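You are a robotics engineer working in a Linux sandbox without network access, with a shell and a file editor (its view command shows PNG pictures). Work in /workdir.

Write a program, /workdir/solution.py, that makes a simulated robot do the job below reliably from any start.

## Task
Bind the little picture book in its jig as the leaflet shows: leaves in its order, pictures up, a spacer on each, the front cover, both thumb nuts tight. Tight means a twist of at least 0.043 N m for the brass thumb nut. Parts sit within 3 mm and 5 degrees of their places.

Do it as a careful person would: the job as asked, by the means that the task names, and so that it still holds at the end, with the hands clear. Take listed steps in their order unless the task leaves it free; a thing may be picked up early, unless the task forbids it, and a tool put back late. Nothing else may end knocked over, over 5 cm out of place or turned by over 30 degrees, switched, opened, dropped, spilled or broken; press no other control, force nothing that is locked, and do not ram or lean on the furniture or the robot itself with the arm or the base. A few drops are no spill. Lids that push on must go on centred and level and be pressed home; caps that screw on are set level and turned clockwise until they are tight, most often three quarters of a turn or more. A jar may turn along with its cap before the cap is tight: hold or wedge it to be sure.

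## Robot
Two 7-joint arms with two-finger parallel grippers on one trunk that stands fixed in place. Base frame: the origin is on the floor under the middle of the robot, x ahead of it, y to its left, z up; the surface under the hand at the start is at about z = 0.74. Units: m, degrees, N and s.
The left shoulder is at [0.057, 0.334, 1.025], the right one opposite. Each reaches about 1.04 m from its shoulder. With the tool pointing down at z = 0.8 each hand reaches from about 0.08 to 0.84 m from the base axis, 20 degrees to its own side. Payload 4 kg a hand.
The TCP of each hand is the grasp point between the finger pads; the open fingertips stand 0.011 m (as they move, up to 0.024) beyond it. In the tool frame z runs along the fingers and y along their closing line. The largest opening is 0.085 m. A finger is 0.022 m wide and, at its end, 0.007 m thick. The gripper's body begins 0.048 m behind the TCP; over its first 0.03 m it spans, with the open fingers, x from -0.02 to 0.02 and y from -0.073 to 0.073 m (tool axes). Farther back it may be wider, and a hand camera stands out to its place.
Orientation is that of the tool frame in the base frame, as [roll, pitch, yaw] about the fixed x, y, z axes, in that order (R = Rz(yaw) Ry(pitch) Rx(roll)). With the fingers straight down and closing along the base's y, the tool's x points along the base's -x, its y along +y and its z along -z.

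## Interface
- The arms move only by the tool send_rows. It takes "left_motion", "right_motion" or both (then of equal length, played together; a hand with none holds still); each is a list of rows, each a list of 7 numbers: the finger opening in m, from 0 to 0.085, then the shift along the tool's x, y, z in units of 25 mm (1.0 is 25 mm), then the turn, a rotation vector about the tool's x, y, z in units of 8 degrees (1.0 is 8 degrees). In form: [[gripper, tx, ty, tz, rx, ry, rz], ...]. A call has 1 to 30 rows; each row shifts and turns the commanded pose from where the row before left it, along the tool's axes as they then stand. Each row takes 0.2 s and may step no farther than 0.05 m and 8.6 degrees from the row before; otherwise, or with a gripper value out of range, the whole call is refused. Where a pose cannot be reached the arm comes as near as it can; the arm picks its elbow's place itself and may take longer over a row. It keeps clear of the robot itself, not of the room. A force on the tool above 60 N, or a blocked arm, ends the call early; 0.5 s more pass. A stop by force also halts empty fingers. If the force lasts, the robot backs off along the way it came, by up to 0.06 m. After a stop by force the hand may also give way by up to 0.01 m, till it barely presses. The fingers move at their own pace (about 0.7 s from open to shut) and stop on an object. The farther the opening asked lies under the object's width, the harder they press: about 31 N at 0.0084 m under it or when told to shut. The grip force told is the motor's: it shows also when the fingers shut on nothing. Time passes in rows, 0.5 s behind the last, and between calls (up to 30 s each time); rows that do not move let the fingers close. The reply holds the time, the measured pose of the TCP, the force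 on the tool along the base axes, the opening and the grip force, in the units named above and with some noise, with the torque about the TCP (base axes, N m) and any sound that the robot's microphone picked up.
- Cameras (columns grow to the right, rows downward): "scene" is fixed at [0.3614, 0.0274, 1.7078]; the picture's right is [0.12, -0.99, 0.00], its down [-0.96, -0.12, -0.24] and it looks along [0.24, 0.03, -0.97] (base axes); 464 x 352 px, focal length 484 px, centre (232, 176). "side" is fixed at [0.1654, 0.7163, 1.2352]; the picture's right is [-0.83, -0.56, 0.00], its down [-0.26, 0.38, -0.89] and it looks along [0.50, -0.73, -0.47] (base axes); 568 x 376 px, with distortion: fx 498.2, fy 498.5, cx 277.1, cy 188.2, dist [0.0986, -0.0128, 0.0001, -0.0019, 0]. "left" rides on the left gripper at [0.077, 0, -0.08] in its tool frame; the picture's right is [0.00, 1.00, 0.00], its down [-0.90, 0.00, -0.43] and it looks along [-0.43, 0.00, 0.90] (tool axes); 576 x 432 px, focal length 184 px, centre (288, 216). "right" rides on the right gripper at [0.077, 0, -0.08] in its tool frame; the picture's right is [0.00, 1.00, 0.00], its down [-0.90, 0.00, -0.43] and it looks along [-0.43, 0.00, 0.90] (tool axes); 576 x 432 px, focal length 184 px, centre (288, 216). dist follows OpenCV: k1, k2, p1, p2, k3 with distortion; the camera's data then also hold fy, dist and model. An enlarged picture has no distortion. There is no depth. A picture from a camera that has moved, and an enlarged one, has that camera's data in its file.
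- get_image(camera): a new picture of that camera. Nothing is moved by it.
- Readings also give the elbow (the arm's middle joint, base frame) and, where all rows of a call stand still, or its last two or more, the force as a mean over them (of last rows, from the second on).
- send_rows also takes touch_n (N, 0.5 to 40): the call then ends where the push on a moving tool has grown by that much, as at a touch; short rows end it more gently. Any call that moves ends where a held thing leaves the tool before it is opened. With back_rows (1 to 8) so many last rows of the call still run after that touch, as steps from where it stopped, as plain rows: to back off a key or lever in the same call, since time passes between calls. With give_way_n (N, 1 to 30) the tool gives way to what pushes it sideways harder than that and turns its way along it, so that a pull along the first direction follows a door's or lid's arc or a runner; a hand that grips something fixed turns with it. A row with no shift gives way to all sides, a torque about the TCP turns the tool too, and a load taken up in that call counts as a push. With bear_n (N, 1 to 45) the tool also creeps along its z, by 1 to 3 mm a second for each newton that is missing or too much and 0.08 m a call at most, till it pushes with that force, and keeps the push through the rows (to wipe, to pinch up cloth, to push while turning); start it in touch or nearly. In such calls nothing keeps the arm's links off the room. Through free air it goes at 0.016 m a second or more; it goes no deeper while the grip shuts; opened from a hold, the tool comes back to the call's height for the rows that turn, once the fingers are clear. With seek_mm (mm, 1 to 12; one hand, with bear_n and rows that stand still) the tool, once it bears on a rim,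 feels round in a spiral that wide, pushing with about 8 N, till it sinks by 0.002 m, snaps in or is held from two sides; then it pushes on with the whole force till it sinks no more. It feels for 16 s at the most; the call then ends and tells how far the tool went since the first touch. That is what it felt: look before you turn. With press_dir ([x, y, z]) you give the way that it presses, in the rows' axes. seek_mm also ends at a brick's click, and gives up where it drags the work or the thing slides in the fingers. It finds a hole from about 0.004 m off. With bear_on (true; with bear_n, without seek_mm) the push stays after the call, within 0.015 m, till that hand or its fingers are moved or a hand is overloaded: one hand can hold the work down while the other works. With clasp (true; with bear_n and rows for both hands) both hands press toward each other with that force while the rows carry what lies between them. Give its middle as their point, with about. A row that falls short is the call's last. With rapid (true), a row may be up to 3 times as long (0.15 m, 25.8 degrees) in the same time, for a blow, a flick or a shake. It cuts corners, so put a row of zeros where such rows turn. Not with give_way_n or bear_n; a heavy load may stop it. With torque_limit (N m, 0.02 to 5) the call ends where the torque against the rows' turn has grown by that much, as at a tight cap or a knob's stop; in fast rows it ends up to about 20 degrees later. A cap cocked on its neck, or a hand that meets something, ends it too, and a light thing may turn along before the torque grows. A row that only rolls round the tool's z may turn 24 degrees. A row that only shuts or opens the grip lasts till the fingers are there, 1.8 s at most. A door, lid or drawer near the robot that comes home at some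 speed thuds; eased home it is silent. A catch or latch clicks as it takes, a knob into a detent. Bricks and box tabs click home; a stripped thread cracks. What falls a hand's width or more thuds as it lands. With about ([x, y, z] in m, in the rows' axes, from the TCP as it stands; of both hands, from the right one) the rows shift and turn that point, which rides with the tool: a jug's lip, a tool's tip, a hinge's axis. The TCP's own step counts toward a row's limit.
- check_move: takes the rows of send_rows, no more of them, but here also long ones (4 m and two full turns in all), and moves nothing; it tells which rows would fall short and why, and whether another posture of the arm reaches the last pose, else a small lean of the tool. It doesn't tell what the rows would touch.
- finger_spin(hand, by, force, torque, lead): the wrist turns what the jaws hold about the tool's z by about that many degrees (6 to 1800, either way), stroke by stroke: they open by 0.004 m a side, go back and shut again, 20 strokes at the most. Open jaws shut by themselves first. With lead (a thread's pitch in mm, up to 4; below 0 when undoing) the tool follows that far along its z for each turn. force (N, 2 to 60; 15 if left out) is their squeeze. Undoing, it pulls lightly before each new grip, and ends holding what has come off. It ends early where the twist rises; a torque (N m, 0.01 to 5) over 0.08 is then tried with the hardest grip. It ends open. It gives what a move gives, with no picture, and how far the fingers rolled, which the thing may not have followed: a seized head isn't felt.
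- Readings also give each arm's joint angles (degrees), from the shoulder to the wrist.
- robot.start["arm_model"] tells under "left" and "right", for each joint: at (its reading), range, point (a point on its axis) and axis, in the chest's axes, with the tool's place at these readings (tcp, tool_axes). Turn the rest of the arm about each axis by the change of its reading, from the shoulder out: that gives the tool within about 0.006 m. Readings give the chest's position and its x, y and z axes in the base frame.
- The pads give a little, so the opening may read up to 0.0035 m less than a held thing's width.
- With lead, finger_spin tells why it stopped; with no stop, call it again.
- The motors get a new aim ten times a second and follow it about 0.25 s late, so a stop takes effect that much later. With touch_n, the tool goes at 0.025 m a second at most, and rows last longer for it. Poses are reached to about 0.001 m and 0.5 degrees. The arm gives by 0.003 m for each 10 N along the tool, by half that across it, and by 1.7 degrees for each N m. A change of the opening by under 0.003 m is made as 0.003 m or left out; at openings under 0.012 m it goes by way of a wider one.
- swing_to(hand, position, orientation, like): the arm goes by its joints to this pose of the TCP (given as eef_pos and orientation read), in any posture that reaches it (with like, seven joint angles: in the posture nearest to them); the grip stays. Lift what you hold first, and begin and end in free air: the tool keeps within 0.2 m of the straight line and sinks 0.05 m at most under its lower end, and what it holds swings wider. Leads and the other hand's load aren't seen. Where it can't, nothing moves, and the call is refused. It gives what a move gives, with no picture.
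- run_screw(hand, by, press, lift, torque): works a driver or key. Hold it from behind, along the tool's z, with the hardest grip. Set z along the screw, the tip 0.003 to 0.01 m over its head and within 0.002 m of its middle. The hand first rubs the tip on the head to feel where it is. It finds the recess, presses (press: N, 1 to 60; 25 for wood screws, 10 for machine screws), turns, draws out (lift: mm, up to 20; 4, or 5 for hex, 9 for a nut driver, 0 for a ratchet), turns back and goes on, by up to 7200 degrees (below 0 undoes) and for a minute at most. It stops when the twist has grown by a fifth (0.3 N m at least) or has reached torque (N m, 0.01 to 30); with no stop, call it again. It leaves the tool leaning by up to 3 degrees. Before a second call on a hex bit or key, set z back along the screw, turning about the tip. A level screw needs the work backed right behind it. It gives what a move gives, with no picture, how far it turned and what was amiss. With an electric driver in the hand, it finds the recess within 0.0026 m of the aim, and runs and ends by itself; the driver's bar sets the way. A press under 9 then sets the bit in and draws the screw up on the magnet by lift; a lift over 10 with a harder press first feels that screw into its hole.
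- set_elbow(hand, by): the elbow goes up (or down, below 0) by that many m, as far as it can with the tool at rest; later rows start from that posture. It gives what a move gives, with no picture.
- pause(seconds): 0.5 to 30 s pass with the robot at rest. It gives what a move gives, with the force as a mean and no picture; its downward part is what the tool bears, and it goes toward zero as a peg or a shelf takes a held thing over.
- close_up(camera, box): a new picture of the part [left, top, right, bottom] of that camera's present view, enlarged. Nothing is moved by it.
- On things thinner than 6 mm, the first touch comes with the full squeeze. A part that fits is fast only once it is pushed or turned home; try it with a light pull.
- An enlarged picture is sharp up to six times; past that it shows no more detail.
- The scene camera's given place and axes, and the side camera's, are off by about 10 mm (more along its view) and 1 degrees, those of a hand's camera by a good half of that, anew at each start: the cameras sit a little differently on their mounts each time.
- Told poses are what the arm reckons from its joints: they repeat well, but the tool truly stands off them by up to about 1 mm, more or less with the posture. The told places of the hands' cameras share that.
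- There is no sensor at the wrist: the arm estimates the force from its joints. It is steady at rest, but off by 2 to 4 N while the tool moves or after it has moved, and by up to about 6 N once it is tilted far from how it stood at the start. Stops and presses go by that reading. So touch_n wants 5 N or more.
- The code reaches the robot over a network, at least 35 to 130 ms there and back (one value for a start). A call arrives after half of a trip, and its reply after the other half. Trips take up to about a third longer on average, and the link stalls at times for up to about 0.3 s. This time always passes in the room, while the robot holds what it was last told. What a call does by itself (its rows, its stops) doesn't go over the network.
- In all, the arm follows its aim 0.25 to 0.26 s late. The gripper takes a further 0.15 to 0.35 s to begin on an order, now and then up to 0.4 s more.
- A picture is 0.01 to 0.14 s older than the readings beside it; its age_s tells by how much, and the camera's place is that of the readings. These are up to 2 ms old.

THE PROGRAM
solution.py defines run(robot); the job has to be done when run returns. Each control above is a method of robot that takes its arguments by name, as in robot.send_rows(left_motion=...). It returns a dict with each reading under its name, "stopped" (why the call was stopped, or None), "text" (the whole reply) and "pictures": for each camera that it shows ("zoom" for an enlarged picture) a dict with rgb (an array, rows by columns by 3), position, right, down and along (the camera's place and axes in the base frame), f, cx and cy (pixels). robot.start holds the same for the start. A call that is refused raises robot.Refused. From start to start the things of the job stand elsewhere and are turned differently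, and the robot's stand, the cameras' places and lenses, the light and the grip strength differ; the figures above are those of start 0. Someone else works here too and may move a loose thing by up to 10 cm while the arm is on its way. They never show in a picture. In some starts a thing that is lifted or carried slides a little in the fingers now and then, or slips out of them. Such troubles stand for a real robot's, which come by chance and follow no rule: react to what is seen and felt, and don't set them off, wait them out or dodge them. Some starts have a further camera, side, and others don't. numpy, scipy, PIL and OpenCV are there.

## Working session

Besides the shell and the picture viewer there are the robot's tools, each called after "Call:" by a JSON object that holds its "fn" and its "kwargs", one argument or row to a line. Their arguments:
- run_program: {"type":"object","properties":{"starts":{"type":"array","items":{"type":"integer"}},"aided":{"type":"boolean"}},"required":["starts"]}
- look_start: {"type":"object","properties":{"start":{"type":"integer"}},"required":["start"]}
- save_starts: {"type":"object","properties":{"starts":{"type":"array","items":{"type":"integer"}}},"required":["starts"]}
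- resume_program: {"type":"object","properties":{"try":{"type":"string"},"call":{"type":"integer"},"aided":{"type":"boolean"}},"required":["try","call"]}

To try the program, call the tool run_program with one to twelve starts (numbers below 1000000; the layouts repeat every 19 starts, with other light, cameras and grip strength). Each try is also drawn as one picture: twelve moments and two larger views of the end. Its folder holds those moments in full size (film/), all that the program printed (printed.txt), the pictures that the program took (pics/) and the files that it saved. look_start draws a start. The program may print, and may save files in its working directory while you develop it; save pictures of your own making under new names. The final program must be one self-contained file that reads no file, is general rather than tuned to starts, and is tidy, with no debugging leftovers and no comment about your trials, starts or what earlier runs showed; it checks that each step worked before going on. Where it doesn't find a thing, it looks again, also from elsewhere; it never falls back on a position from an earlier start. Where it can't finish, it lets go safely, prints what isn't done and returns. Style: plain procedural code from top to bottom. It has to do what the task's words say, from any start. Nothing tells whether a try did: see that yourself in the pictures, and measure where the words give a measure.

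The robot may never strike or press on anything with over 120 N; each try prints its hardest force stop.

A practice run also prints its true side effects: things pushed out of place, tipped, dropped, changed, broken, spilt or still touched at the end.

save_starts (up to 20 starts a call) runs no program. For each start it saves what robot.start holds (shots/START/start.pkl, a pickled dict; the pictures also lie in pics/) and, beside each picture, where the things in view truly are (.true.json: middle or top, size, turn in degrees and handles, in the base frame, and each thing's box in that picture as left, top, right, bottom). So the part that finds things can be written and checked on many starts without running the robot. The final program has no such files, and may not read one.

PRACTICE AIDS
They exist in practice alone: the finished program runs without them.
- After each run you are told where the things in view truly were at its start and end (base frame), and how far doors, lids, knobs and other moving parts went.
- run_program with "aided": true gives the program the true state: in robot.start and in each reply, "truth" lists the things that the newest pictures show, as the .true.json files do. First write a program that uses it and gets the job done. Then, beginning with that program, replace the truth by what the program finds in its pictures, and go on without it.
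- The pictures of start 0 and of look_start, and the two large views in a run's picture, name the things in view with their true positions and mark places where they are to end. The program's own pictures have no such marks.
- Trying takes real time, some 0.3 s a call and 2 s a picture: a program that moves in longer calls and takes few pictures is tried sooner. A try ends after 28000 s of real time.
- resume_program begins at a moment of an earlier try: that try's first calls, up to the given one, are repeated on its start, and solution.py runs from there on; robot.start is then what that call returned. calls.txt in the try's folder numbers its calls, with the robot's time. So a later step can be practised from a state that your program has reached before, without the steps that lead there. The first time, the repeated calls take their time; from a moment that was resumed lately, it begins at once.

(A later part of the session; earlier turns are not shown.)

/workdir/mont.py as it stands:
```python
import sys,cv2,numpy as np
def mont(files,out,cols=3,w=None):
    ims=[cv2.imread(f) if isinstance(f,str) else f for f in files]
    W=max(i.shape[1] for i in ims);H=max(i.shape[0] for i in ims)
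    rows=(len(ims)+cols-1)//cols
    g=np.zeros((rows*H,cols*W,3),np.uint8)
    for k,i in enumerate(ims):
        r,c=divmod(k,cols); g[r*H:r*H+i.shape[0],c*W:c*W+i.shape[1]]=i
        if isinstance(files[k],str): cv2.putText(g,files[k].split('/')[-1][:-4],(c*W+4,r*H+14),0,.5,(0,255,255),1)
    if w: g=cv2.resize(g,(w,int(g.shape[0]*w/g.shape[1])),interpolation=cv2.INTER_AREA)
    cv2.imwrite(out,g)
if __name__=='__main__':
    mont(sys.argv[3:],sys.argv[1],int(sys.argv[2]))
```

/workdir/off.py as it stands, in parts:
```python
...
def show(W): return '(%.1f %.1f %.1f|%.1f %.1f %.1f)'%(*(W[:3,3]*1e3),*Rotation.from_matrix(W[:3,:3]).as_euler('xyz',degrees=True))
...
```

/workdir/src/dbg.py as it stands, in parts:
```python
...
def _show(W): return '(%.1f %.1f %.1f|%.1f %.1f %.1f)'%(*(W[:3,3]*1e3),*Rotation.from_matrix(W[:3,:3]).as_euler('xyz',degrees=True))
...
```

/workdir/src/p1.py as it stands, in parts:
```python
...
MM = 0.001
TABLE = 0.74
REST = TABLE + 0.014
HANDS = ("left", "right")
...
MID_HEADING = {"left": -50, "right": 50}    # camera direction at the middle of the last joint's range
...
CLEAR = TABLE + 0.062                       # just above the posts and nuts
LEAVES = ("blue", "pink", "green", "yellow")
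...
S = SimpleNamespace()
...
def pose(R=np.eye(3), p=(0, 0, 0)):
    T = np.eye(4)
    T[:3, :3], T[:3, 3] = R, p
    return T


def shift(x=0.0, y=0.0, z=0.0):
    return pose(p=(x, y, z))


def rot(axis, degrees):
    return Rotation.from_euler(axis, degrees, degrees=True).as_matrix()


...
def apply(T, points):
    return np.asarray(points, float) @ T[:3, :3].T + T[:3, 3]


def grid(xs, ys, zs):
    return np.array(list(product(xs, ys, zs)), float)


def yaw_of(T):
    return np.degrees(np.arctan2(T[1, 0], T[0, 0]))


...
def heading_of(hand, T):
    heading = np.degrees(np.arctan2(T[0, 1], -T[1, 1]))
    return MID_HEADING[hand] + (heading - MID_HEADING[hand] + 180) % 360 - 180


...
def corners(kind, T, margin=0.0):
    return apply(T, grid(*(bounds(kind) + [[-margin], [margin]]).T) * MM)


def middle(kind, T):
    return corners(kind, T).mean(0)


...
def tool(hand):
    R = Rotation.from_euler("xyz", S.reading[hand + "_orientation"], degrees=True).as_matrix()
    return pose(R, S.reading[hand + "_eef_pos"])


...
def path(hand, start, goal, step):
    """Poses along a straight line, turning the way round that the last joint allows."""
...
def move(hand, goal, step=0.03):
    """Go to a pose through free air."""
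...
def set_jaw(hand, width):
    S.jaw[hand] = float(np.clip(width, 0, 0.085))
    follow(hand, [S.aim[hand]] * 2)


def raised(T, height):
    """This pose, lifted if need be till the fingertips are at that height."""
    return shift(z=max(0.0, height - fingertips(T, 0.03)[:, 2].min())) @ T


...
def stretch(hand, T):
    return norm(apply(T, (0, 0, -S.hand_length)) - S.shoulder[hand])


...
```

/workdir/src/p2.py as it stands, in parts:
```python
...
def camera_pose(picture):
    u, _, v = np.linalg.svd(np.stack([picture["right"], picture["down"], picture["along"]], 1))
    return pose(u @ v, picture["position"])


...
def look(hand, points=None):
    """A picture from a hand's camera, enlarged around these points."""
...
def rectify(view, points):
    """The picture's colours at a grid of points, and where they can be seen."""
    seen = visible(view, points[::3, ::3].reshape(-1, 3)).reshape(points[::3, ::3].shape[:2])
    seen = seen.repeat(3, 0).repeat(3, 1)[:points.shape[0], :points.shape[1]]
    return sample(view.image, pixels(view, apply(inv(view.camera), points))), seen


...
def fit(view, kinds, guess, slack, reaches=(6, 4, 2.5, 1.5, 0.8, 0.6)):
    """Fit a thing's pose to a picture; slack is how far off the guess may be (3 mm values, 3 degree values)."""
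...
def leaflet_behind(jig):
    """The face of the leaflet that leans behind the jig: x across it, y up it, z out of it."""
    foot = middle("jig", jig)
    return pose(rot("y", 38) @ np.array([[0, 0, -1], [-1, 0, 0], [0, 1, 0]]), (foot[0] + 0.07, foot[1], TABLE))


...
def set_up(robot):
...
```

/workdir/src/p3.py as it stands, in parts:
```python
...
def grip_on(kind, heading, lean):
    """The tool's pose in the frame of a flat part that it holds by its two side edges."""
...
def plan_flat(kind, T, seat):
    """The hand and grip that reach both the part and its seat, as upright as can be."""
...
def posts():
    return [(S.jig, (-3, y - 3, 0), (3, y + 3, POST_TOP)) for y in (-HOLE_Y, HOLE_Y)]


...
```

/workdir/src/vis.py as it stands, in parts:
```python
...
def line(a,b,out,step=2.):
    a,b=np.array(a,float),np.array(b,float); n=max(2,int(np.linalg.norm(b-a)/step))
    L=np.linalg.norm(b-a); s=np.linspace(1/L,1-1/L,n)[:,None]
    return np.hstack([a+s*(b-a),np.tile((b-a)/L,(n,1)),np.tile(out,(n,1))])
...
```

View /workdir/v/b.png

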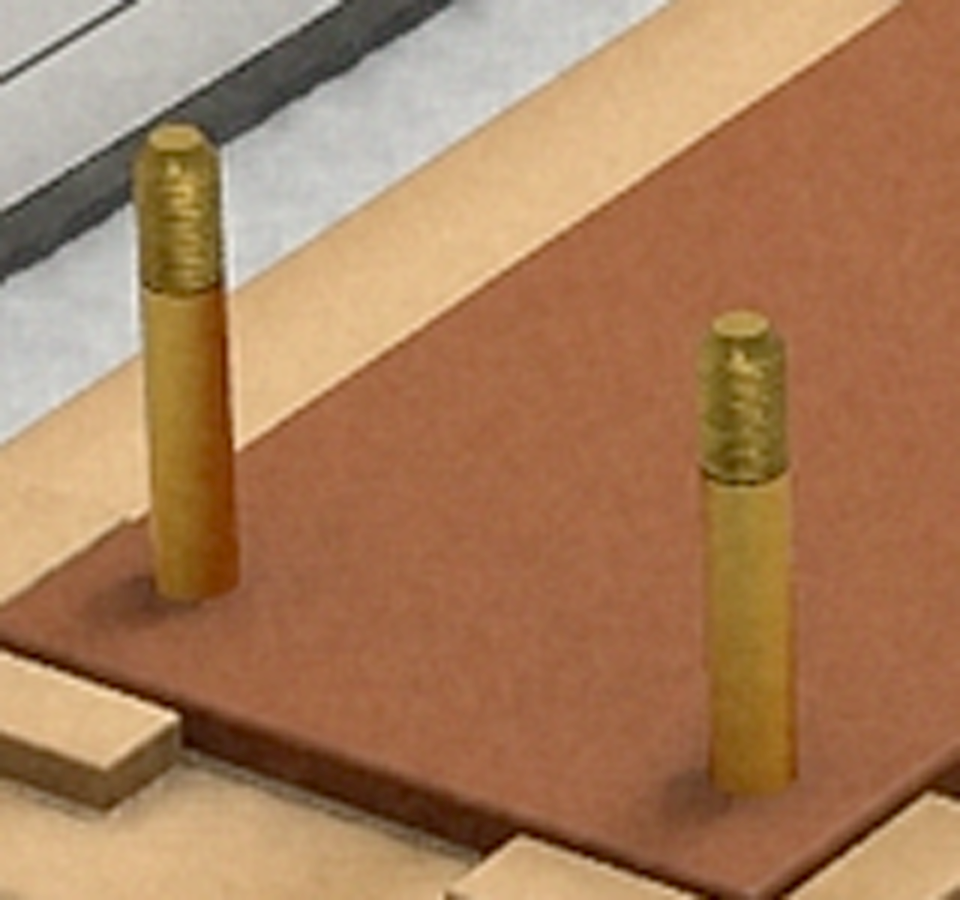

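View /workdir/v/a.png

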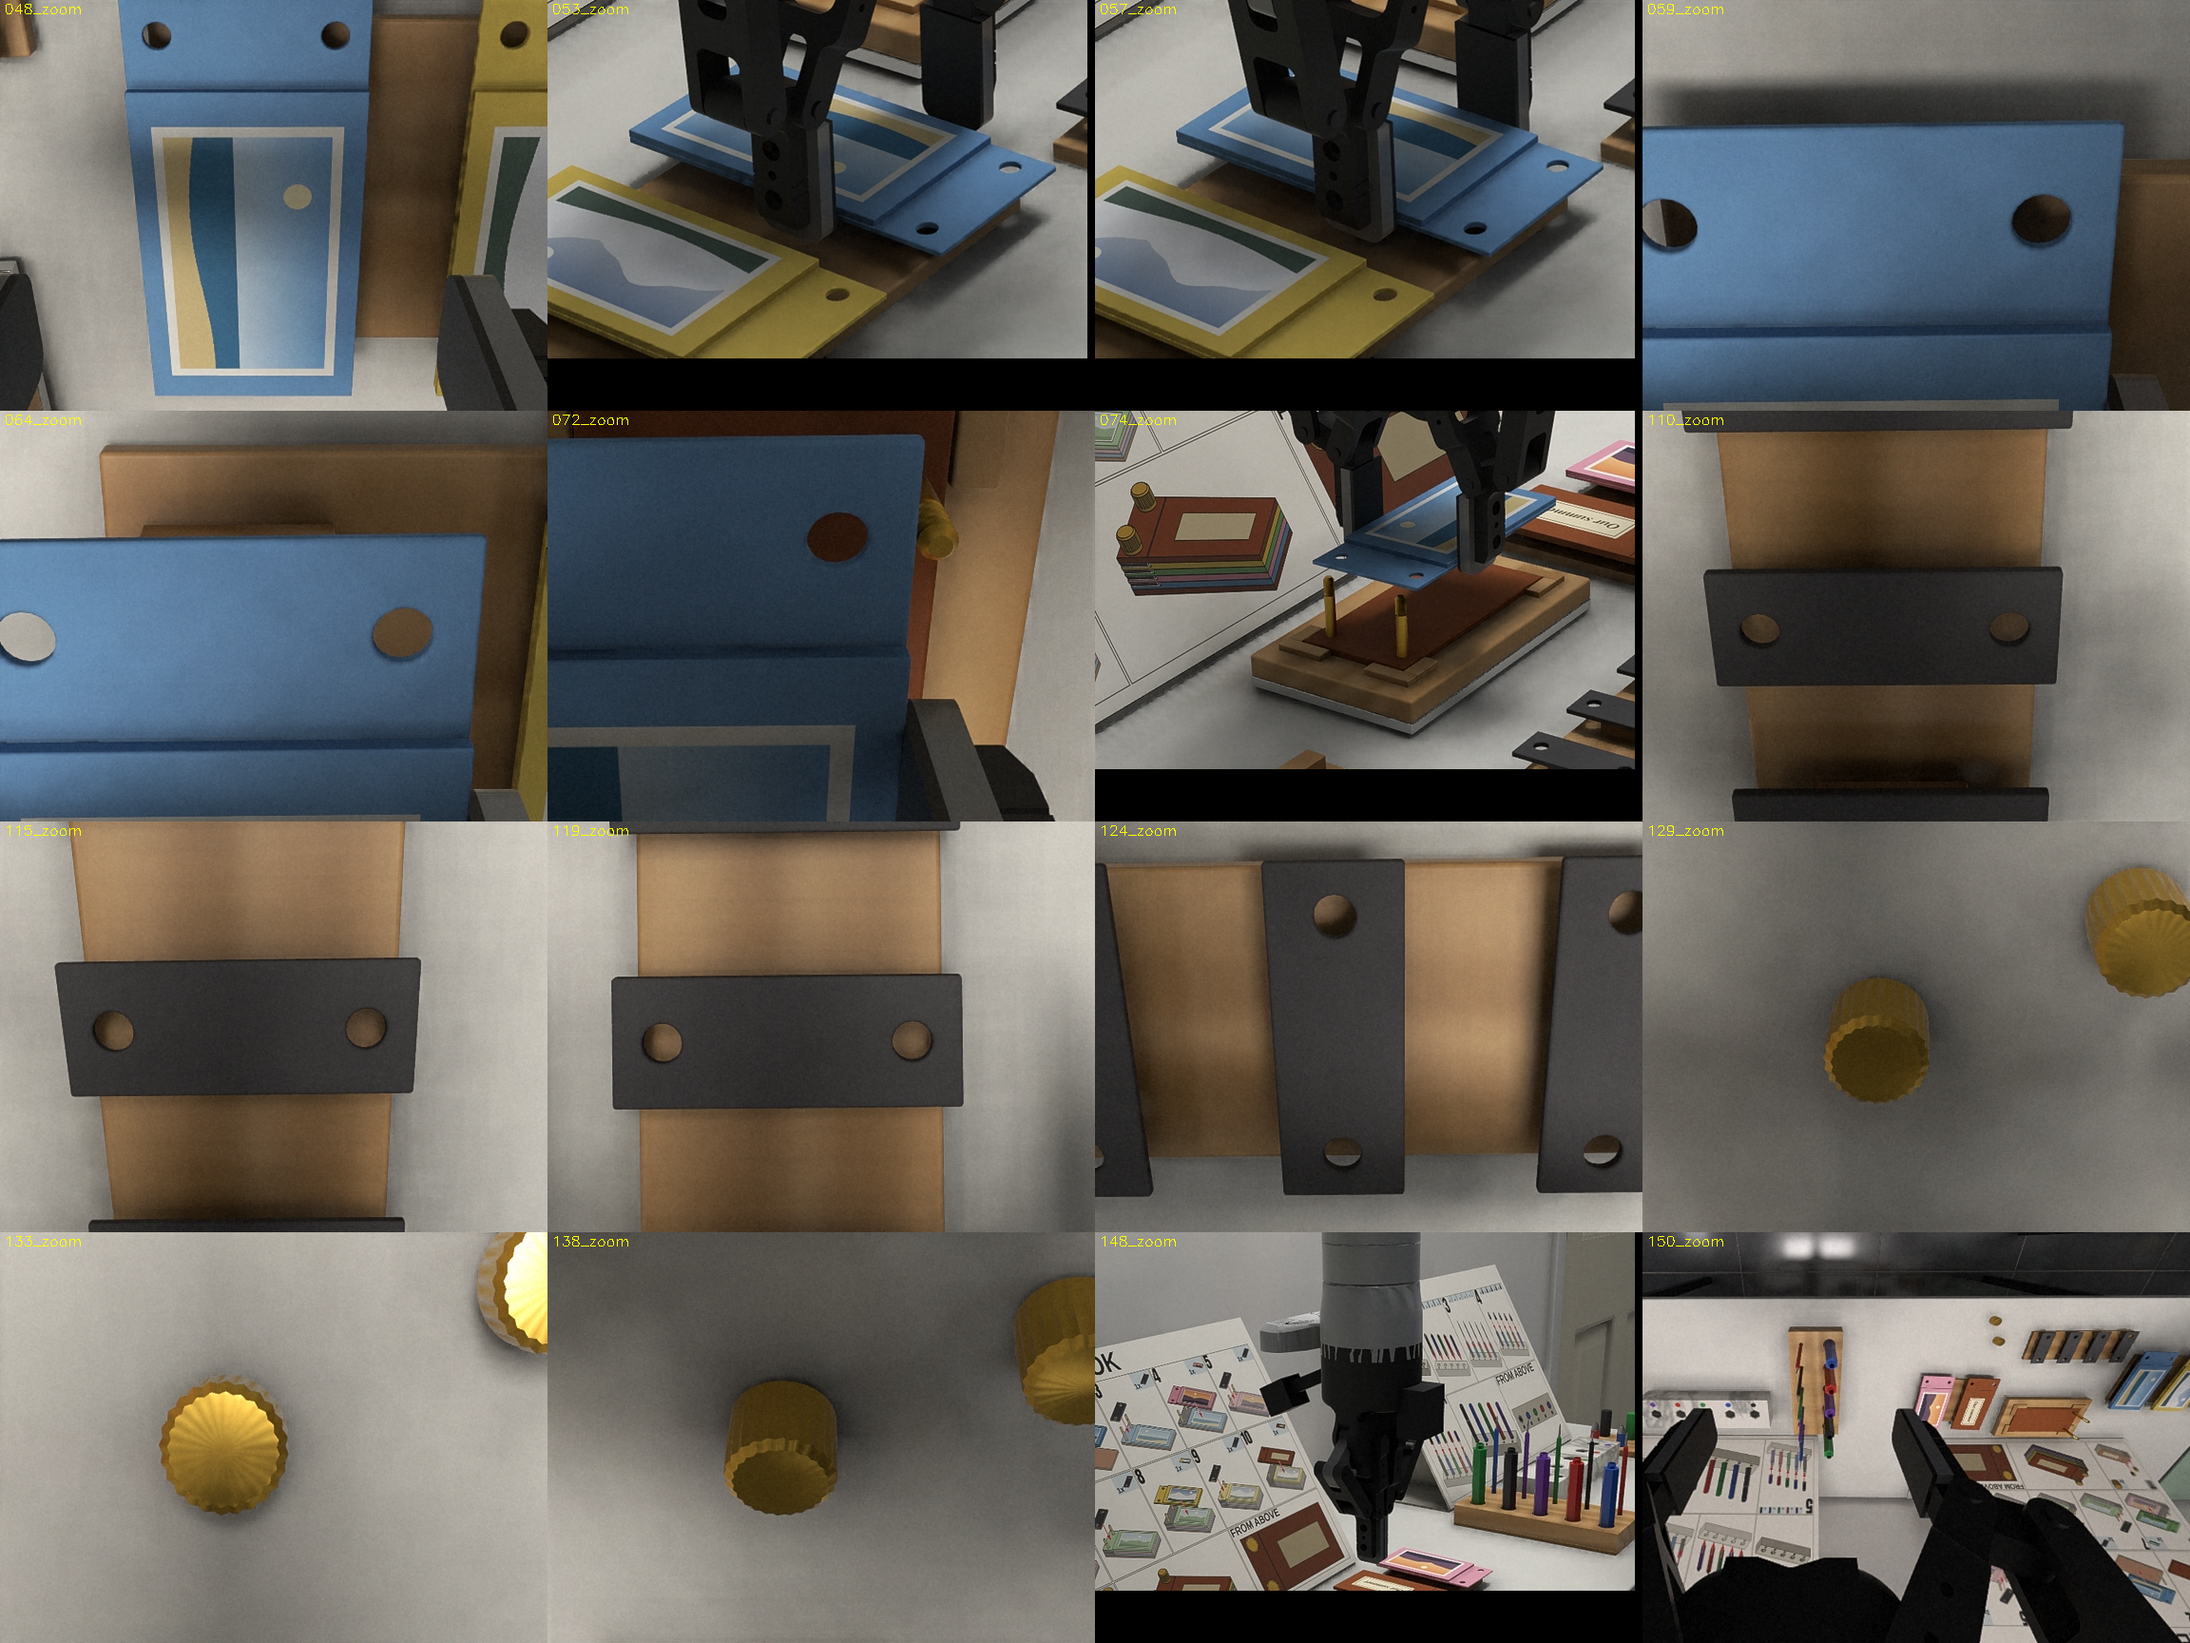

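```bash
cd /workdir && cat > plan_test.py <<'EOF'
exec(open('/workdir/off.py').read())
def things(s):
    out={}
    for cam in('scene','right','left','side'):
        f=f'/workdir/shots/{s}/pics/000_{cam}.true.json'
        if os.path.exists(f):
            for x in json.load(open(f))['things']: out[(x['name'],tuple(x['centre']))]=x
    return list(out.values())
def setup(s):
    st=pickle.load(open(f'/workdir/shots/{s}/start.pkl','rb'))
    set_up(SimpleNamespace(start=st)); th=things(s)
    j=[x for x in th if x['name']=='back cover'][0]
    S.jig=pose(rot('z',90),(j['centre'][0],j['centre'][1],.7617))@shift(.047); S.leaflet=leaflet_behind(S.jig); S.height=0
    parts=[]
    for x in th:
        k=[k for k in LEAVES+('spacer','front cover','nut') if k in x['name'] and ('leaf' in x['name'] or k not in LEAVES) and 'rest' not in x['name']]
        if k:
            k=k[0].split()[-1]; c=x['centre']
            if k=='nut': T=pose(p=(c[0],c[1],TABLE))
            elif k=='spacer': T=pose(rot('z',x['yaw']),(c[0],c[1],REST))
            else: T=pose(rot('z',x['yaw']+180),(c[0],c[1],REST))@shift(.047)
            parts.append((k,T))
    return parts
if __name__=='__main__':
  for s in range(19):
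    parts=setup(s); out=[]
    for k,T in sorted(parts,key=lambda p:p[0]):
        if k=='nut': continue
        try:
            h,T2,g=plan_flat(k,T,S.jig@shift(z=.01))
            W=S.jig@g; ln=np.degrees(np.arcsin(W[2,0]))
            out.append('%s:%s %.0f/%.0f l%.0f'%(k[:2],h[0],heading_of(h,T2@g),heading_of(h,W),ln))
        except Setback as e: out.append(k[:2]+':NONE')
    print(s,S.shoulder['left'].round(3)*1e3,' | '.join(out))
EOF
python3 plan_test.py
```

```text
Traceback (most recent call last):
  File "/workdir/plan_test.py", line 26, in <module>
    parts=setup(s); out=[]
  File "/workdir/plan_test.py", line 12, in setup
    j=[x for x in th if x['name']=='back cover'][0]
      ~~~~~~~~~~~~~~~~~~~~~~~~~~~~~~~~~~~~~~~~~~^^^
IndexError: list index out of range
```

```bash
cd /workdir && sed -i "s/if x\['name'\]=='back cover'\]\[0\]/if x['name'] in('back cover','binding jig')][0]/" plan_test.py && python3 plan_test.py
```

```text
Traceback (most recent call last):
  File "/workdir/plan_test.py", line 26, in <module>
    parts=setup(s); out=[]
  File "/workdir/plan_test.py", line 12, in setup
    j=[x for x in th if x['name'] in('back cover','binding jig')][0]
      ~~~~~~~~~~~~~~~~~~~~~~~~~~~~~~~~~~~~~~~~~~~~~~~~~~~~~~~~~~~^^^
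IndexError: list index out of range
```

```bash
cd /workdir && python3 - <<'EOF'
s=open('plan_test.py').read()
s=s.replace("""    j=[x for x in th if x['name'] in('back cover','binding jig')][0]
""","""    j={'centre':[(.66,.04),(.61,.09),(.66,-.01),(.66,-.06),(.66,-.11),(.61,-.01),(.61,.04),(.61,-.06),(.61,-.01),(.61,-.01),(.71,-.06),(.66,.04),(.66,-.11),(.61,.04),(.61,-.01),(.76,-.06),(.61,-.01),(.61,-.01),(.61,.04)][s]}
""")
open('plan_test.py','w').write(s)
EOF
python3 plan_test.py
```

```text
0 [  57.  334. 1025.] bl:l 2/-90 l0 | co:l -3/-90 l0 | gr:l 2/-90 l0 | pi:r 177/90 l6 | sp:l -76/-90 l0 | sp:l -76/-90 l0 | sp:l -76/-90 l0 | sp:l -76/-90 l0 | ye:l 2/-90 l0
1 [  56.  334. 1025.] bl:l 8/-90 l0 | co:l 7/-90 l0 | gr:l 8/-90 l0 | pi:l 7/-90 l0 | sp:l -83/-90 l0 | sp:l -83/-90 l0 | sp:l -83/-90 l0 | sp:l -83/-90 l0 | ye:l 8/-90 l0
2 [  59.  335. 1025.] bl:l 18/-90 l0 | co:r 184/90 l0 | gr:l 18/-90 l0 | pi:r 184/90 l0 | sp:l -90/-90 l0 | sp:l -90/-90 l0 | sp:l -90/-90 l0 | sp:l -90/-90 l0 | ye:l 18/-90 l0
3 [  60.  335. 1025.] bl:l 9/-90 l0 | co:NONE | gr:l 9/-90 l0 | pi:r 146/90 l0 | sp:r 83/90 l0 | sp:r 83/90 l0 | sp:r 83/90 l0 | sp:r 83/90 l0 | ye:l 9/-90 l0
4 [  61.  335. 1025.] bl:r 175/90 l0 | co:r 172/90 l0 | gr:l -5/-90 l8 | pi:r 172/90 l0 | sp:r 101/90 l0 | sp:r 101/90 l0 | sp:r 101/90 l0 | sp:r 101/90 l0 | ye:r 175/90 l0
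5 [  59.  335. 1025.] bl:l -4/-90 l0 | co:r 177/90 l0 | gr:l -4/-90 l0 | pi:r 177/90 l0 | sp:l -69/-90 l0 | sp:l -69/-90 l0 | sp:l -69/-90 l0 | sp:l -69/-90 l0 | ye:l -4/-90 l0
6 [  59.  335. 1025.] bl:l -2/-90 l0 | co:l 3/-90 l0 | gr:l -2/-90 l0 | pi:r 183/90 l0 | sp:l -83/-90 l0 | sp:l -83/-90 l0 | sp:l -83/-90 l0 | sp:l -83/-90 l0 | ye:l -2/-90 l0
7 [  60.  335. 1025.] bl:l 8/-90 l0 | co:r 160/90 l0 | gr:l 8/-90 l0 | pi:r 160/90 l0 | sp:r 110/90 l0 | sp:r 110/90 l0 | sp:r 110/90 l0 | sp:r 110/90 l0 | ye:l 8/-90 l0
8 [  59.  335. 1025.] bl:l -11/-90 l0 | co:r 187/90 l0 | gr:l -11/-90 l0 | pi:r 187/90 l0 | sp:l -104/-90 l0 | sp:l -104/-90 l0 | sp:l -104/-90 l0 | sp:l -104/-90 l0 | ye:l -11/-90 l0
9 [  57.  334. 1025.] bl:l 3/-90 l0 | co:r 180/90 l0 | gr:l 3/-90 l0 | pi:r 180/90 l0 | sp:l -89/-90 l0 | sp:l -89/-90 l0 | sp:l -89/-90 l0 | sp:l -89/-90 l0 | ye:l 3/-90 l0
10 [  60.  336. 1025.] bl:l 5/-90 l18 | co:r 178/90 l4 | gr:l 5/-90 l18 | pi:r 178/90 l4 | sp:r 87/90 l8 | sp:r 87/90 l8 | sp:r 87/90 l8 | sp:r 87/90 l8 | ye:l 5/-90 l18
11 [  57.  334. 1025.] bl:l 1/-90 l0 | co:l -5/-90 l6 | gr:l 1/-90 l0 | pi:r 175/90 l6 | sp:l -88/-90 l0 | sp:l -88/-90 l0 | sp:l -88/-90 l0 | sp:l -88/-90 l0 | ye:l 1/-90 l0
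12 [  61.  335. 1025.] bl:r 182/90 l0 | co:r 180/90 l0 | gr:l 2/-90 l10 | pi:r 180/90 l0 | sp:r 82/90 l0 | sp:r 82/90 l0 | sp:r 82/90 l0 | sp:r 82/90 l0 | ye:r 2/-90 l4
13 [  63.  326. 1025.] bl:l -2/-90 l0 | co:l -2/-90 l0 | gr:l -2/-90 l0 | pi:r 178/90 l0 | sp:l -89/-90 l0 | sp:l -89/-90 l0 | sp:l -89/-90 l0 | sp:l -89/-90 l0 | ye:l -2/-90 l0
14 [  60.  335. 1025.] bl:l 0/-90 l0 | co:r 13/-90 l0 | gr:l 0/-90 l0 | pi:r 13/-90 l0 | sp:l -81/-90 l0 | sp:l -81/-90 l0 | sp:l -81/-90 l0 | sp:l -81/-90 l0 | ye:l 0/-90 l0
15 [  59.  335. 1025.] bl:NONE | co:NONE | gr:NONE | pi:NONE | sp:NONE | sp:NONE | sp:NONE | sp:NONE | ye:NONE
16 [  59.  335. 1025.] bl:l 1/-90 l0 | co:r 173/90 l0 | gr:l 1/-90 l0 | pi:r 173/90 l0 | sp:l -73/-90 l0 | sp:l -73/-90 l0 | sp:l -73/-90 l0 | sp:l -73/-90 l0 | ye:l 1/-90 l0
17 [  59.  335. 1025.] bl:l -13/-90 l0 | co:r 175/90 l0 | gr:l -13/-90 l0 | pi:r 175/90 l0 | sp:l -104/-90 l0 | sp:l -104/-90 l0 | sp:l -104/-90 l0 | sp:l -104/-90 l0 | ye:l -13/-90 l0
18 [  64.  326. 1025.] bl:l 6/-90 l0 | co:l 6/-90 l0 | gr:l 6/-90 l0 | pi:r 186/90 l0 | sp:l -96/-90 l0 | sp:l -96/-90 l0 | sp:l -96/-90 l0 | sp:l -96/-90 l0 | ye:l 6/-90 l0
```

```bash
cd /workdir && cat > t3.py <<'EOF'
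__name__='x'
exec(open('/workdir/plan_test.py').read())
def why(hand,T):
    bulk = apply(T, np.vstack([grid((60, 100), (-20, 20), (-62, -100)), grid([95], (-50, 50), [-130]),
                               grid((-55, 20), (-30, 30), [-60]), grid([0], (-73, 73), [-30])]) * MM)
    across, _, above = apply(inv(S.leaflet), bulk).T
    ab=np.where(abs(across)<.24,above,1)
    return 'st%.0f h%.0f z%.0f lf%.0f(%d)'%(stretch(hand,T)*1e3,heading_of(hand,T)-MID_HEADING[hand],(bulk[:,2].min()-TABLE)*1e3,ab.min()*1e3,ab.argmin())
for s,ks in((3,['cover']),(15,['blue','pink','spacer'])):
    parts=setup(s)
    for kk in ks:
        k,T=[p for p in parts if p[0]==kk][0]; print(s,k,show(T))
        for hand,hd in(('left',180),('right',0)):
            for lean in(0,10,20,26,32,38):
                g=grip_on(k,hd,lean)
                print('  ',hand,lean,[why(hand,shift(z=z)@P@g) for P in(T,S.jig) for z in(0,.045)])
EOF
python3 t3.py
```

```text
3 cover (717.0 -209.7 754.0|0.0 0.0 146.0)
   left 0 ['st879 h16 z61 lf-22(4)', 'st883 h16 z106 lf6(4)', 'st709 h-40 z69 lf40(14)', 'st714 h-40 z114 lf68(14)']
   left 10 ['st823 h16 z62 lf-2(4)', 'st827 h16 z107 lf26(4)', 'st681 h-40 z69 lf40(14)', 'st686 h-40 z114 lf68(14)']
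   left 20 ['st770 h16 z61 lf9(14)', 'st773 h16 z106 lf36(14)', 'st657 h-40 z68 lf40(14)', 'st661 h-40 z113 lf67(14)']
   left 26 ['st739 h16 z59 lf10(14)', 'st742 h16 z104 lf38(14)', 'st644 h-40 z67 lf39(14)', 'st648 h-40 z112 lf66(14)']
   left 32 ['st710 h16 z54 lf11(14)', 'st712 h16 z99 lf39(14)', 'st634 h-40 z61 lf38(14)', 'st637 h-40 z106 lf65(14)']
   left 38 ['st683 h16 z45 lf12(14)', 'st684 h16 z90 lf39(14)', 'st625 h-40 z52 lf36(14)', 'st627 h-40 z97 lf64(14)']
   right 0 ['st692 h96 z61 lf0(15)', 'st697 h96 z106 lf28(15)', 'st676 h40 z69 lf40(15)', 'st681 h40 z114 lf68(15)']
   right 10 ['st734 h96 z62 lf-12(11)', 'st738 h96 z107 lf15(11)', 'st652 h40 z69 lf40(15)', 'st658 h40 z114 lf68(15)']
   right 20 ['st774 h96 z61 lf-25(11)', 'st777 h96 z106 lf3(11)', 'st634 h40 z68 lf40(15)', 'st639 h40 z113 lf67(15)']
   right 26 ['st797 h96 z59 lf-32(11)', 'st800 h96 z104 lf-5(11)', 'st625 h40 z67 lf39(15)', 'st629 h40 z112 lf66(15)']
   right 32 ['st820 h96 z54 lf-40(11)', 'st822 h96 z99 lf-12(11)', 'st617 h40 z61 lf38(15)', 'st620 h40 z106 lf65(15)']
   right 38 ['st843 h96 z45 lf-47(11)', 'st844 h96 z90 lf-19(11)', 'st612 h40 z52 lf36(15)', 'st613 h40 z97 lf64(15)']
15 blue (631.9 95.0 754.0|0.0 0.0 169.0)
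   left 0 ['st647 h39 z61 lf115(4)', 'st653 h39 z106 lf142(4)', 'st796 h-40 z69 lf40(14)', 'st801 h-40 z114 lf68(14)']
   left 10 ['st592 h39 z62 lf137(4)', 'st597 h39 z107 lf165(4)', 'st771 h-40 z69 lf40(14)', 'st776 h-40 z114 lf68(14)']
   left 20 ['st539 h39 z61 lf158(4)', 'st544 h39 z106 lf186(4)', 'st750 h-40 z68 lf40(14)', 'st754 h-40 z113 lf67(14)']
   left 26 ['st509 h39 z59 lf170(4)', 'st513 h39 z104 lf198(4)', 'st739 h-40 z67 lf39(14)', 'st743 h-40 z112 lf66(14)']
   left 32 ['st481 h39 z54 lf178(14)', 'st484 h39 z99 lf205(14)', 'st730 h-40 z61 lf38(14)', 'st733 h-40 z106 lf65(14)']
   left 38 ['st454 h39 z45 lf179(14)', 'st456 h39 z90 lf206(14)', 'st723 h-40 z52 lf36(14)', 'st724 h-40 z97 lf64(14)']
   right 0 ['st736 h119 z61 lf147(11)', 'st741 h119 z106 lf174(11)', 'st766 h40 z69 lf40(15)', 'st771 h40 z114 lf68(15)']
   right 10 ['st776 h119 z62 lf131(11)', 'st780 h119 z107 lf159(11)', 'st746 h40 z69 lf40(15)', 'st750 h40 z114 lf68(15)']
   right 20 ['st814 h119 z61 lf117(11)', 'st818 h119 z106 lf145(11)', 'st729 h40 z68 lf40(15)', 'st733 h40 z113 lf67(15)']
   right 26 ['st837 h119 z59 lf110(11)', 'st839 h119 z104 lf137(11)', 'st721 h40 z67 lf39(15)', 'st725 h40 z112 lf66(15)']
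   right 32 ['st859 h119 z54 lf102(11)', 'st861 h119 z99 lf129(11)', 'st715 h40 z61 lf38(15)', 'st717 h40 z106 lf65(15)']
   right 38 ['st881 h119 z45 lf94(11)', 'st881 h119 z90 lf122(11)', 'st710 h40 z52 lf36(15)', 'st712 h40 z97 lf64(15)']
15 pink (707.7 -291.2 754.0|0.0 0.0 -170.0)
   left 0 ['st918 h60 z61 lf55(6)', 'st922 h60 z106 lf83(6)', 'st796 h-40 z69 lf40(14)', 'st801 h-40 z114 lf68(14)']
   left 10 ['st885 h60 z62 lf77(6)', 'st888 h60 z107 lf105(6)', 'st771 h-40 z69 lf40(14)', 'st776 h-40 z114 lf68(14)']
   left 20 ['st855 h60 z61 lf98(6)', 'st858 h60 z106 lf126(6)', 'st750 h-40 z68 lf40(14)', 'st754 h-40 z113 lf67(14)']
   left 26 ['st839 h60 z59 lf111(6)', 'st842 h60 z104 lf138(6)', 'st739 h-40 z67 lf39(14)', 'st743 h-40 z112 lf66(14)']
   left 32 ['st825 h60 z54 lf123(6)', 'st827 h60 z99 lf151(6)', 'st730 h-40 z61 lf38(14)', 'st733 h-40 z106 lf65(14)']
   left 38 ['st813 h60 z45 lf140(14)', 'st814 h60 z90 lf168(14)', 'st723 h-40 z52 lf36(14)', 'st724 h-40 z97 lf64(14)']
   right 0 ['st678 h140 z61 lf95(11)', 'st683 h140 z106 lf123(11)', 'st766 h40 z69 lf40(15)', 'st771 h40 z114 lf68(15)']
   right 10 ['st734 h140 z62 lf80(11)', 'st739 h140 z107 lf108(11)', 'st746 h40 z69 lf40(15)', 'st750 h40 z114 lf68(15)']
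   right 20 ['st786 h140 z61 lf66(11)', 'st790 h140 z106 lf94(11)', 'st729 h40 z68 lf40(15)', 'st733 h40 z113 lf67(15)']
   right 26 ['st815 h140 z59 lf58(11)', 'st818 h140 z104 lf86(11)', 'st721 h40 z67 lf39(15)', 'st725 h40 z112 lf66(15)']
   right 32 ['st844 h140 z54 lf50(11)', 'st846 h140 z99 lf78(11)', 'st715 h40 z61 lf38(15)', 'st717 h40 z106 lf65(15)']
   right 38 ['st871 h140 z45 lf43(11)', 'st872 h140 z90 lf71(11)', 'st710 h40 z52 lf36(15)', 'st712 h40 z97 lf64(15)']
15 spacer (651.0 -2.0 754.0|0.0 0.0 -88.0)
   left 0 ['st684 h142 z61 lf121(15)', 'st689 h142 z106 lf149(15)', 'st785 h-40 z69 lf40(14)', 'st790 h-40 z114 lf68(14)']
   left 10 ['st715 h142 z62 lf121(15)', 'st719 h142 z107 lf149(15)', 'st762 h-40 z69 lf40(14)', 'st767 h-40 z114 lf68(14)']
   left 20 ['st745 h142 z61 lf120(15)', 'st749 h142 z106 lf148(15)', 'st742 h-40 z68 lf40(14)', 'st747 h-40 z113 lf67(14)']
   left 26 ['st764 h142 z59 lf120(15)', 'st767 h142 z104 lf147(15)', 'st733 h-40 z67 lf39(14)', 'st736 h-40 z112 lf66(14)']
   left 32 ['st783 h142 z54 lf118(15)', 'st785 h142 z99 lf146(15)', 'st724 h-40 z61 lf38(14)', 'st727 h-40 z106 lf65(14)']
   left 38 ['st802 h142 z45 lf117(15)', 'st802 h142 z90 lf144(15)', 'st718 h-40 z52 lf36(14)', 'st719 h-40 z97 lf64(14)']
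   right 0 ['st683 h-138 z61 lf121(14)', 'st688 h-138 z106 lf149(14)', 'st776 h40 z69 lf40(15)', 'st781 h40 z114 lf68(15)']
   right 10 ['st710 h-138 z62 lf122(14)', 'st715 h-138 z107 lf149(14)', 'st754 h40 z69 lf40(15)', 'st758 h40 z114 lf68(15)']
   right 20 ['st738 h-138 z61 lf121(14)', 'st741 h-138 z106 lf149(14)', 'st736 h40 z68 lf40(15)', 'st740 h40 z113 lf67(15)']
   right 26 ['st755 h-138 z59 lf120(14)', 'st758 h-138 z104 lf148(14)', 'st727 h40 z67 lf39(15)', 'st731 h40 z112 lf66(15)']
   right 32 ['st772 h-138 z54 lf119(14)', 'st774 h-138 z99 lf147(14)', 'st720 h40 z61 lf38(15)', 'st722 h40 z106 lf65(15)']
   right 38 ['st790 h-138 z45 lf118(14)', 'st790 h-138 z90 lf146(14)', 'st714 h40 z52 lf36(15)', 'st715 h40 z97 lf64(15)']
```

```bash
cd /workdir && cat > t3.py <<'EOF'
__name__='x'
exec(open('/workdir/plan_test.py').read())
for s in range(19):
    parts=setup(s); j=middle('jig',S.jig)
    L=[x for x in things(s) if x['name']=='binding leaflet']
    print(s,(j[:2]*1e3).round(),[((np.array(x['centre'])-j*[1,1,0])*1e3).round().tolist()+x['size']+[x['yaw']] for x in L], [(k[:2],*((middle(k,T)-j)[:2]*1e3).round().astype(int).tolist(),round(yaw_of(T)%360)) for k,T in parts if k in('cover','pink','nut')])
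EOF
python3 t3.py; python3 mont.py v/a.png 2 shots/3/pics/000_scene.png shots/15/pics/000_scene.png shots/3/pics/000_right.png shots/14/pics/000_scene.png
```

```text
0 [660.  40.] [] [('pi', -23, -219, 177), ('co', -18, -139, 177), ('nu', -107, -122, 0), ('nu', -177, -176, 0)]
1 [610.  90.] [] [('pi', -14, -219, 187), ('co', -24, -140, 187), ('nu', -168, -77, 0), ('nu', -168, -207, 0)]
2 [660. -10.] [] [('pi', -5, -203, 184), ('co', -10, -123, 184), ('nu', -180, -63, 0), ('nu', -11, -261, 0)]
3 [660. -60.] [] [('pi', 51, -242, 146), ('co', 96, -176, 146), ('nu', -57, -200, 0), ('nu', -121, -146, 0)]
4 [ 660. -110.] [] [('pi', -18, -268, 172), ('co', -7, -189, 172), ('nu', -104, -134, 0), ('nu', -171, -157, 0)]
5 [610. -10.] [] [('pi', -10, -239, 177), ('co', -5, -160, 177), ('nu', -122, -170, 0), ('nu', -120, -258, 0)]
6 [610.  40.] [] [('pi', -14, -237, 183), ('co', -17, -157, 183), ('nu', -137, -164, 0), ('nu', -186, -195, 0)]
7 [610. -60.] [] [('pi', -12, -262, 160), ('co', 15, -187, 160), ('nu', -161, -158, 0), ('nu', -105, -228, 0)]
8 [610. -10.] [] [('pi', -4, -243, 187), ('co', -14, -163, 187), ('nu', -120, -170, 0), ('nu', -110, -234, 0)]
9 [610. -10.] [] [('pi', -17, -258, 180), ('co', -17, -178, 180), ('nu', -145, -140, 0), ('nu', -177, -73, 0)]
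10 [710. -60.] [] [('pi', -8, -226, 178), ('co', -5, -146, 178), ('nu', -154, -56, 0), ('nu', -138, -109, 0)]
11 [660.  40.] [] [('pi', -33, -263, 175), ('co', -26, -184, 175), ('nu', -86, -30, 0), ('nu', -144, -153, 0)]
12 [ 660. -110.] [] [('pi', -5, -220, 180), ('co', -5, -140, 180), ('nu', -90, -73, 0), ('nu', -179, -93, 0)]
13 [610.  40.] [] [('pi', -18, -217, 178), ('co', -15, -137, 178), ('nu', -139, -125, 0), ('nu', -175, -142, 0)]
14 [610. -10.] [] [('pi', -7, -218, 193), ('co', -25, -140, 193), ('nu', -150, -153, 0), ('nu', -109, -247, 0)]
15 [760. -60.] [] [('pi', -6, -223, 190), ('co', -20, -144, 190), ('nu', -168, -70, 0), ('nu', -122, -181, 0)]
16 [610. -10.] [] [('pi', -11, -240, 173), ('co', -2, -161, 173), ('nu', -88, -164, 0), ('nu', -137, -224, 0)]
17 [610. -10.] [] [('pi', -13, -214, 175), ('co', -6, -135, 175), ('nu', -118, -158, 0), ('nu', -169, -176, 0)]
18 [610.  40.] [] [('pi', -10, -212, 186), ('co', -17, -132, 186), ('nu', -161, -44, 0), ('nu', -122, -195, 0)]
```

View /workdir/v/a.png

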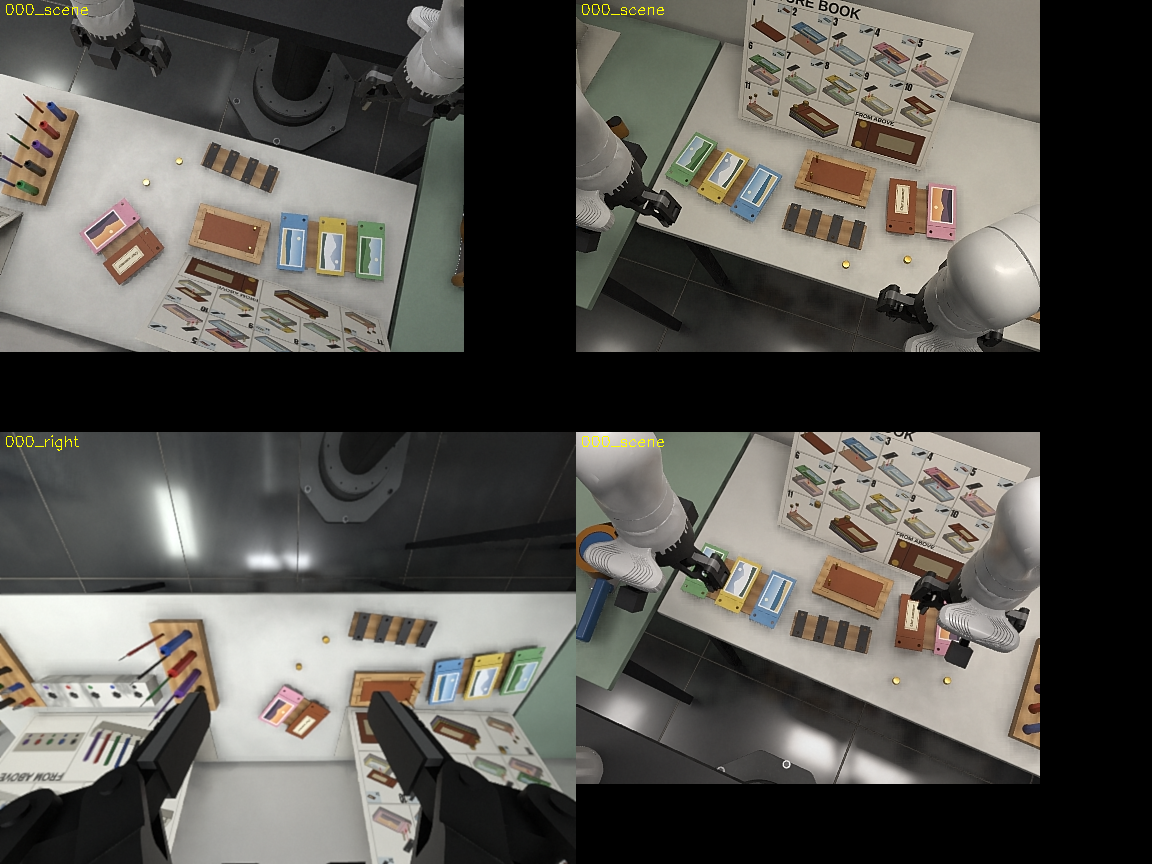

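```bash
cd /workdir && cat > t3.py <<'EOF'
__name__='x'
exec(open('/workdir/plan_test.py').read())
tiles=[]
for s in range(19):
    parts=setup(s); st=S.robot.start
    us,vs=np.arange(-.4,.4,.002),np.arange(-.04,.36,.002)
    face = apply(S.leaflet, np.stack(np.meshgrid(us, vs, [0], indexing="ij"), -1)[:, :, 0])
    best=None
    for cam in ('scene','side'):
        if cam not in st['pictures']: continue
        p=st['pictures'][cam]
        v=SimpleNamespace(image=p['rgb'].astype(np.float32),f=p['f'],centre=np.array([p['cx'],p['cy']]),camera=camera_pose(p),blockers=[])
        c,seen=rectify(v,face); c=c*seen[...,None]
        facing=apply(inv(S.leaflet),p['position']); sc=seen[100:300].mean()*max(facing[2]/norm(facing),0)
        if best is None or sc>best[0]: best=(sc,c)
    im=np.clip(best[1],0,255).astype(np.uint8).transpose(1,0,2)[::-1,:,::-1].copy()
    cv2.line(im,(0,179),(400,179),(0,0,255),1); cv2.line(im,(200,0),(200,200),(0,0,255),1); cv2.putText(im,str(s),(3,14),0,.5,(0,255,255),1)
    tiles.append(im)
tiles.append(0*tiles[0])
cv2.imwrite('v/a.png',np.vstack([np.hstack(tiles[i:i+4]) for i in range(0,20,4)]))
EOF
python3 t3.py
```

```text
(no output)
```

View /workdir/v/a.png

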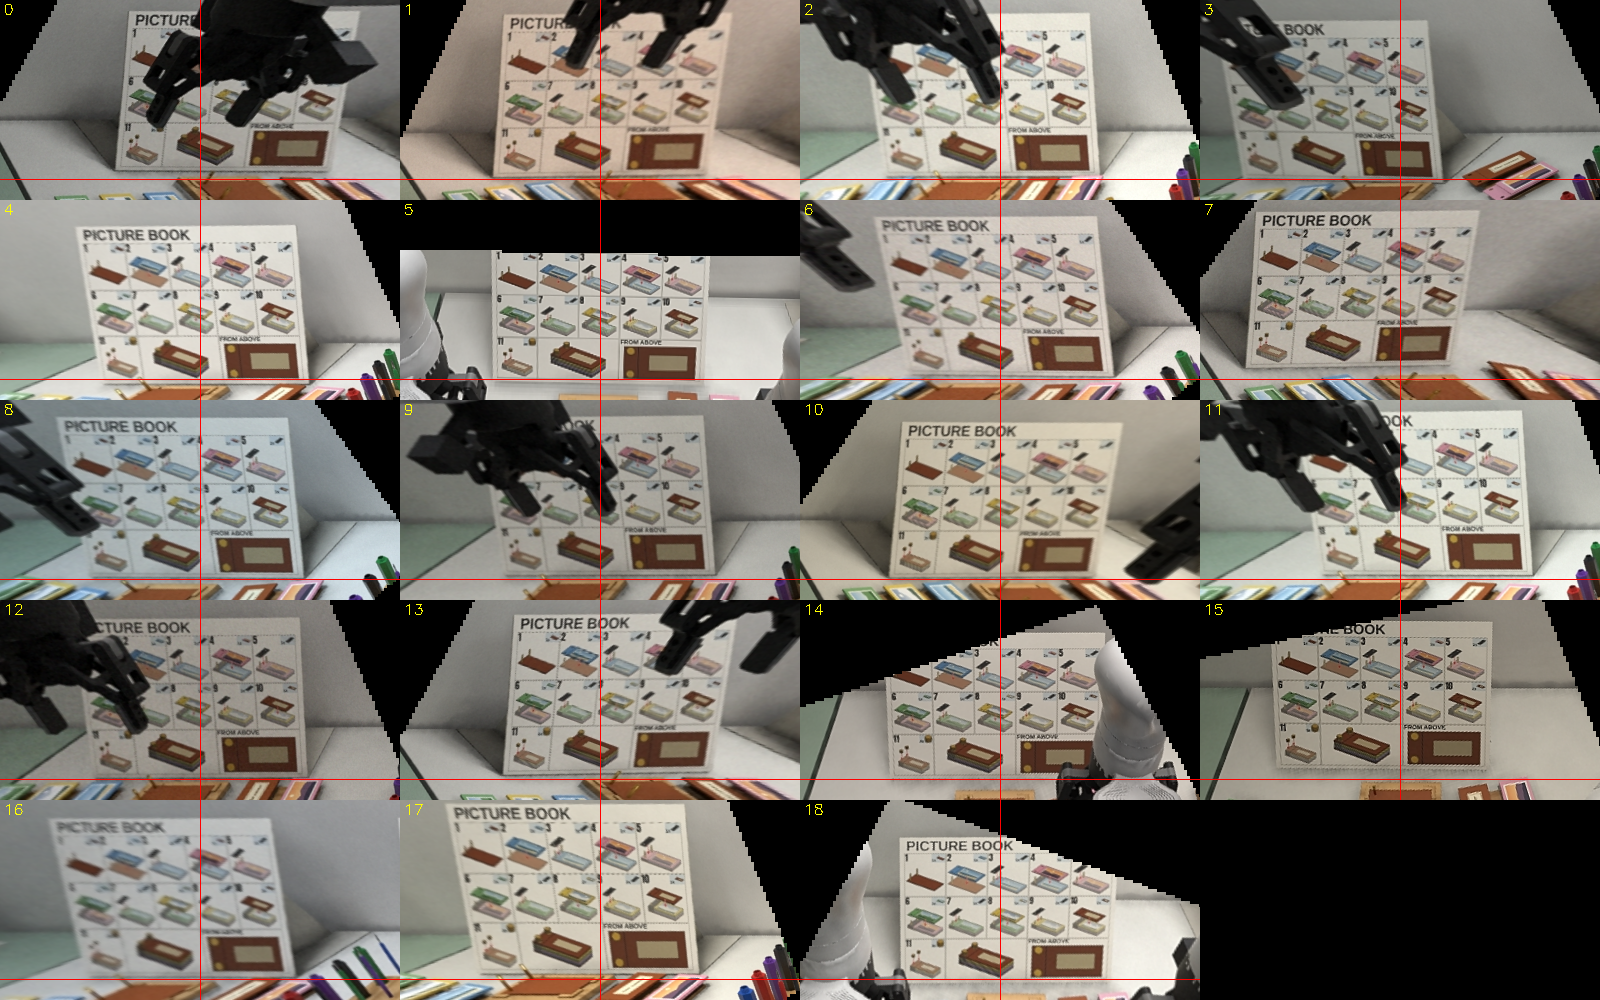

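```bash
cd /workdir && tail -6 runs/008_start0/calls.txt; ls runs/008_start0; cat >> src/dbg.py <<'EOF'
def load_state(robot,path):
    vars(S).update(pickle.load(open('/workdir/runs/'+path+'.pkl','rb'))); S.robot=robot; S.reading=robot.start
    for h in HANDS: S.aim[h]=tool(h)
def side(p,r=.05,cam='side'):
    pic=S.robot.get_image(camera=cam); print('   TRUTH',[(x['name'][:10],x['centre'],x['yaw'],x['tilt']) for x in pic.get('truth') or [] if norm(np.subtract(x['centre'],p))<.075])
    pic=pic['pictures'][cam]; q=apply(inv(camera_pose(pic)),p); u,v=pic['cx']+pic['f']*q[0]/q[2],pic['cy']+pic['f']*q[1]/q[2]; w=pic['f']*r/q[2]
    z=S.robot.close_up(camera=cam,box=[int(u-w*1.5),int(v-w),int(u+w*1.5),int(v+w)])['pictures']['zoom']
    _cnt[0]+=1; os.makedirs('fits',exist_ok=True); cv2.imwrite('fits/%03d_side.jpg'%_cnt[0],z['rgb'][:,:,::-1])
EOF
cat > src/e5.py <<'EOF'
def seat_check(hand,kind,layer):
    view = look(hand, corners(kind, S.jig @ shift(z=layer * MM), 14)); view.blockers += posts()
    result = fit(view, [kind], S.jig @ shift(z=layer * MM), (2, 2, 10, 8, 8, 3))
    print("   SEATED", kind, "q %.2f" % result.quality, _show(inv(S.jig) @ result.pose), layer)
def run(robot):
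    load_state(robot,'008_start0/s2'); hand='right'; S.jaw[hand]=.052
    side(S.jig[:3,3]+(0,-.02,.02))
    set_jaw(hand,.066)
    move(hand, raised(S.aim[hand], CLEAR + 0.01), 0.01)
    side(S.jig[:3,3]+(0,-.02,.02))
    seat_check(hand,'pink',4.5)
EOF
cat src/p1.py src/p2.py src/p3.py src/dbg.py src/e5.py > solution.py
```

```text
152 158.3 s close_up
153 159.1 s send_rows
154 160.3 s send_rows
155 162.1 s send_rows
156 163.6 s send_rows
157 163.6 s close_up
calls.txt
film
film.png
fits
pics
printed.txt
s0.pkl
s1.pkl
s2.pkl
solution.py
```

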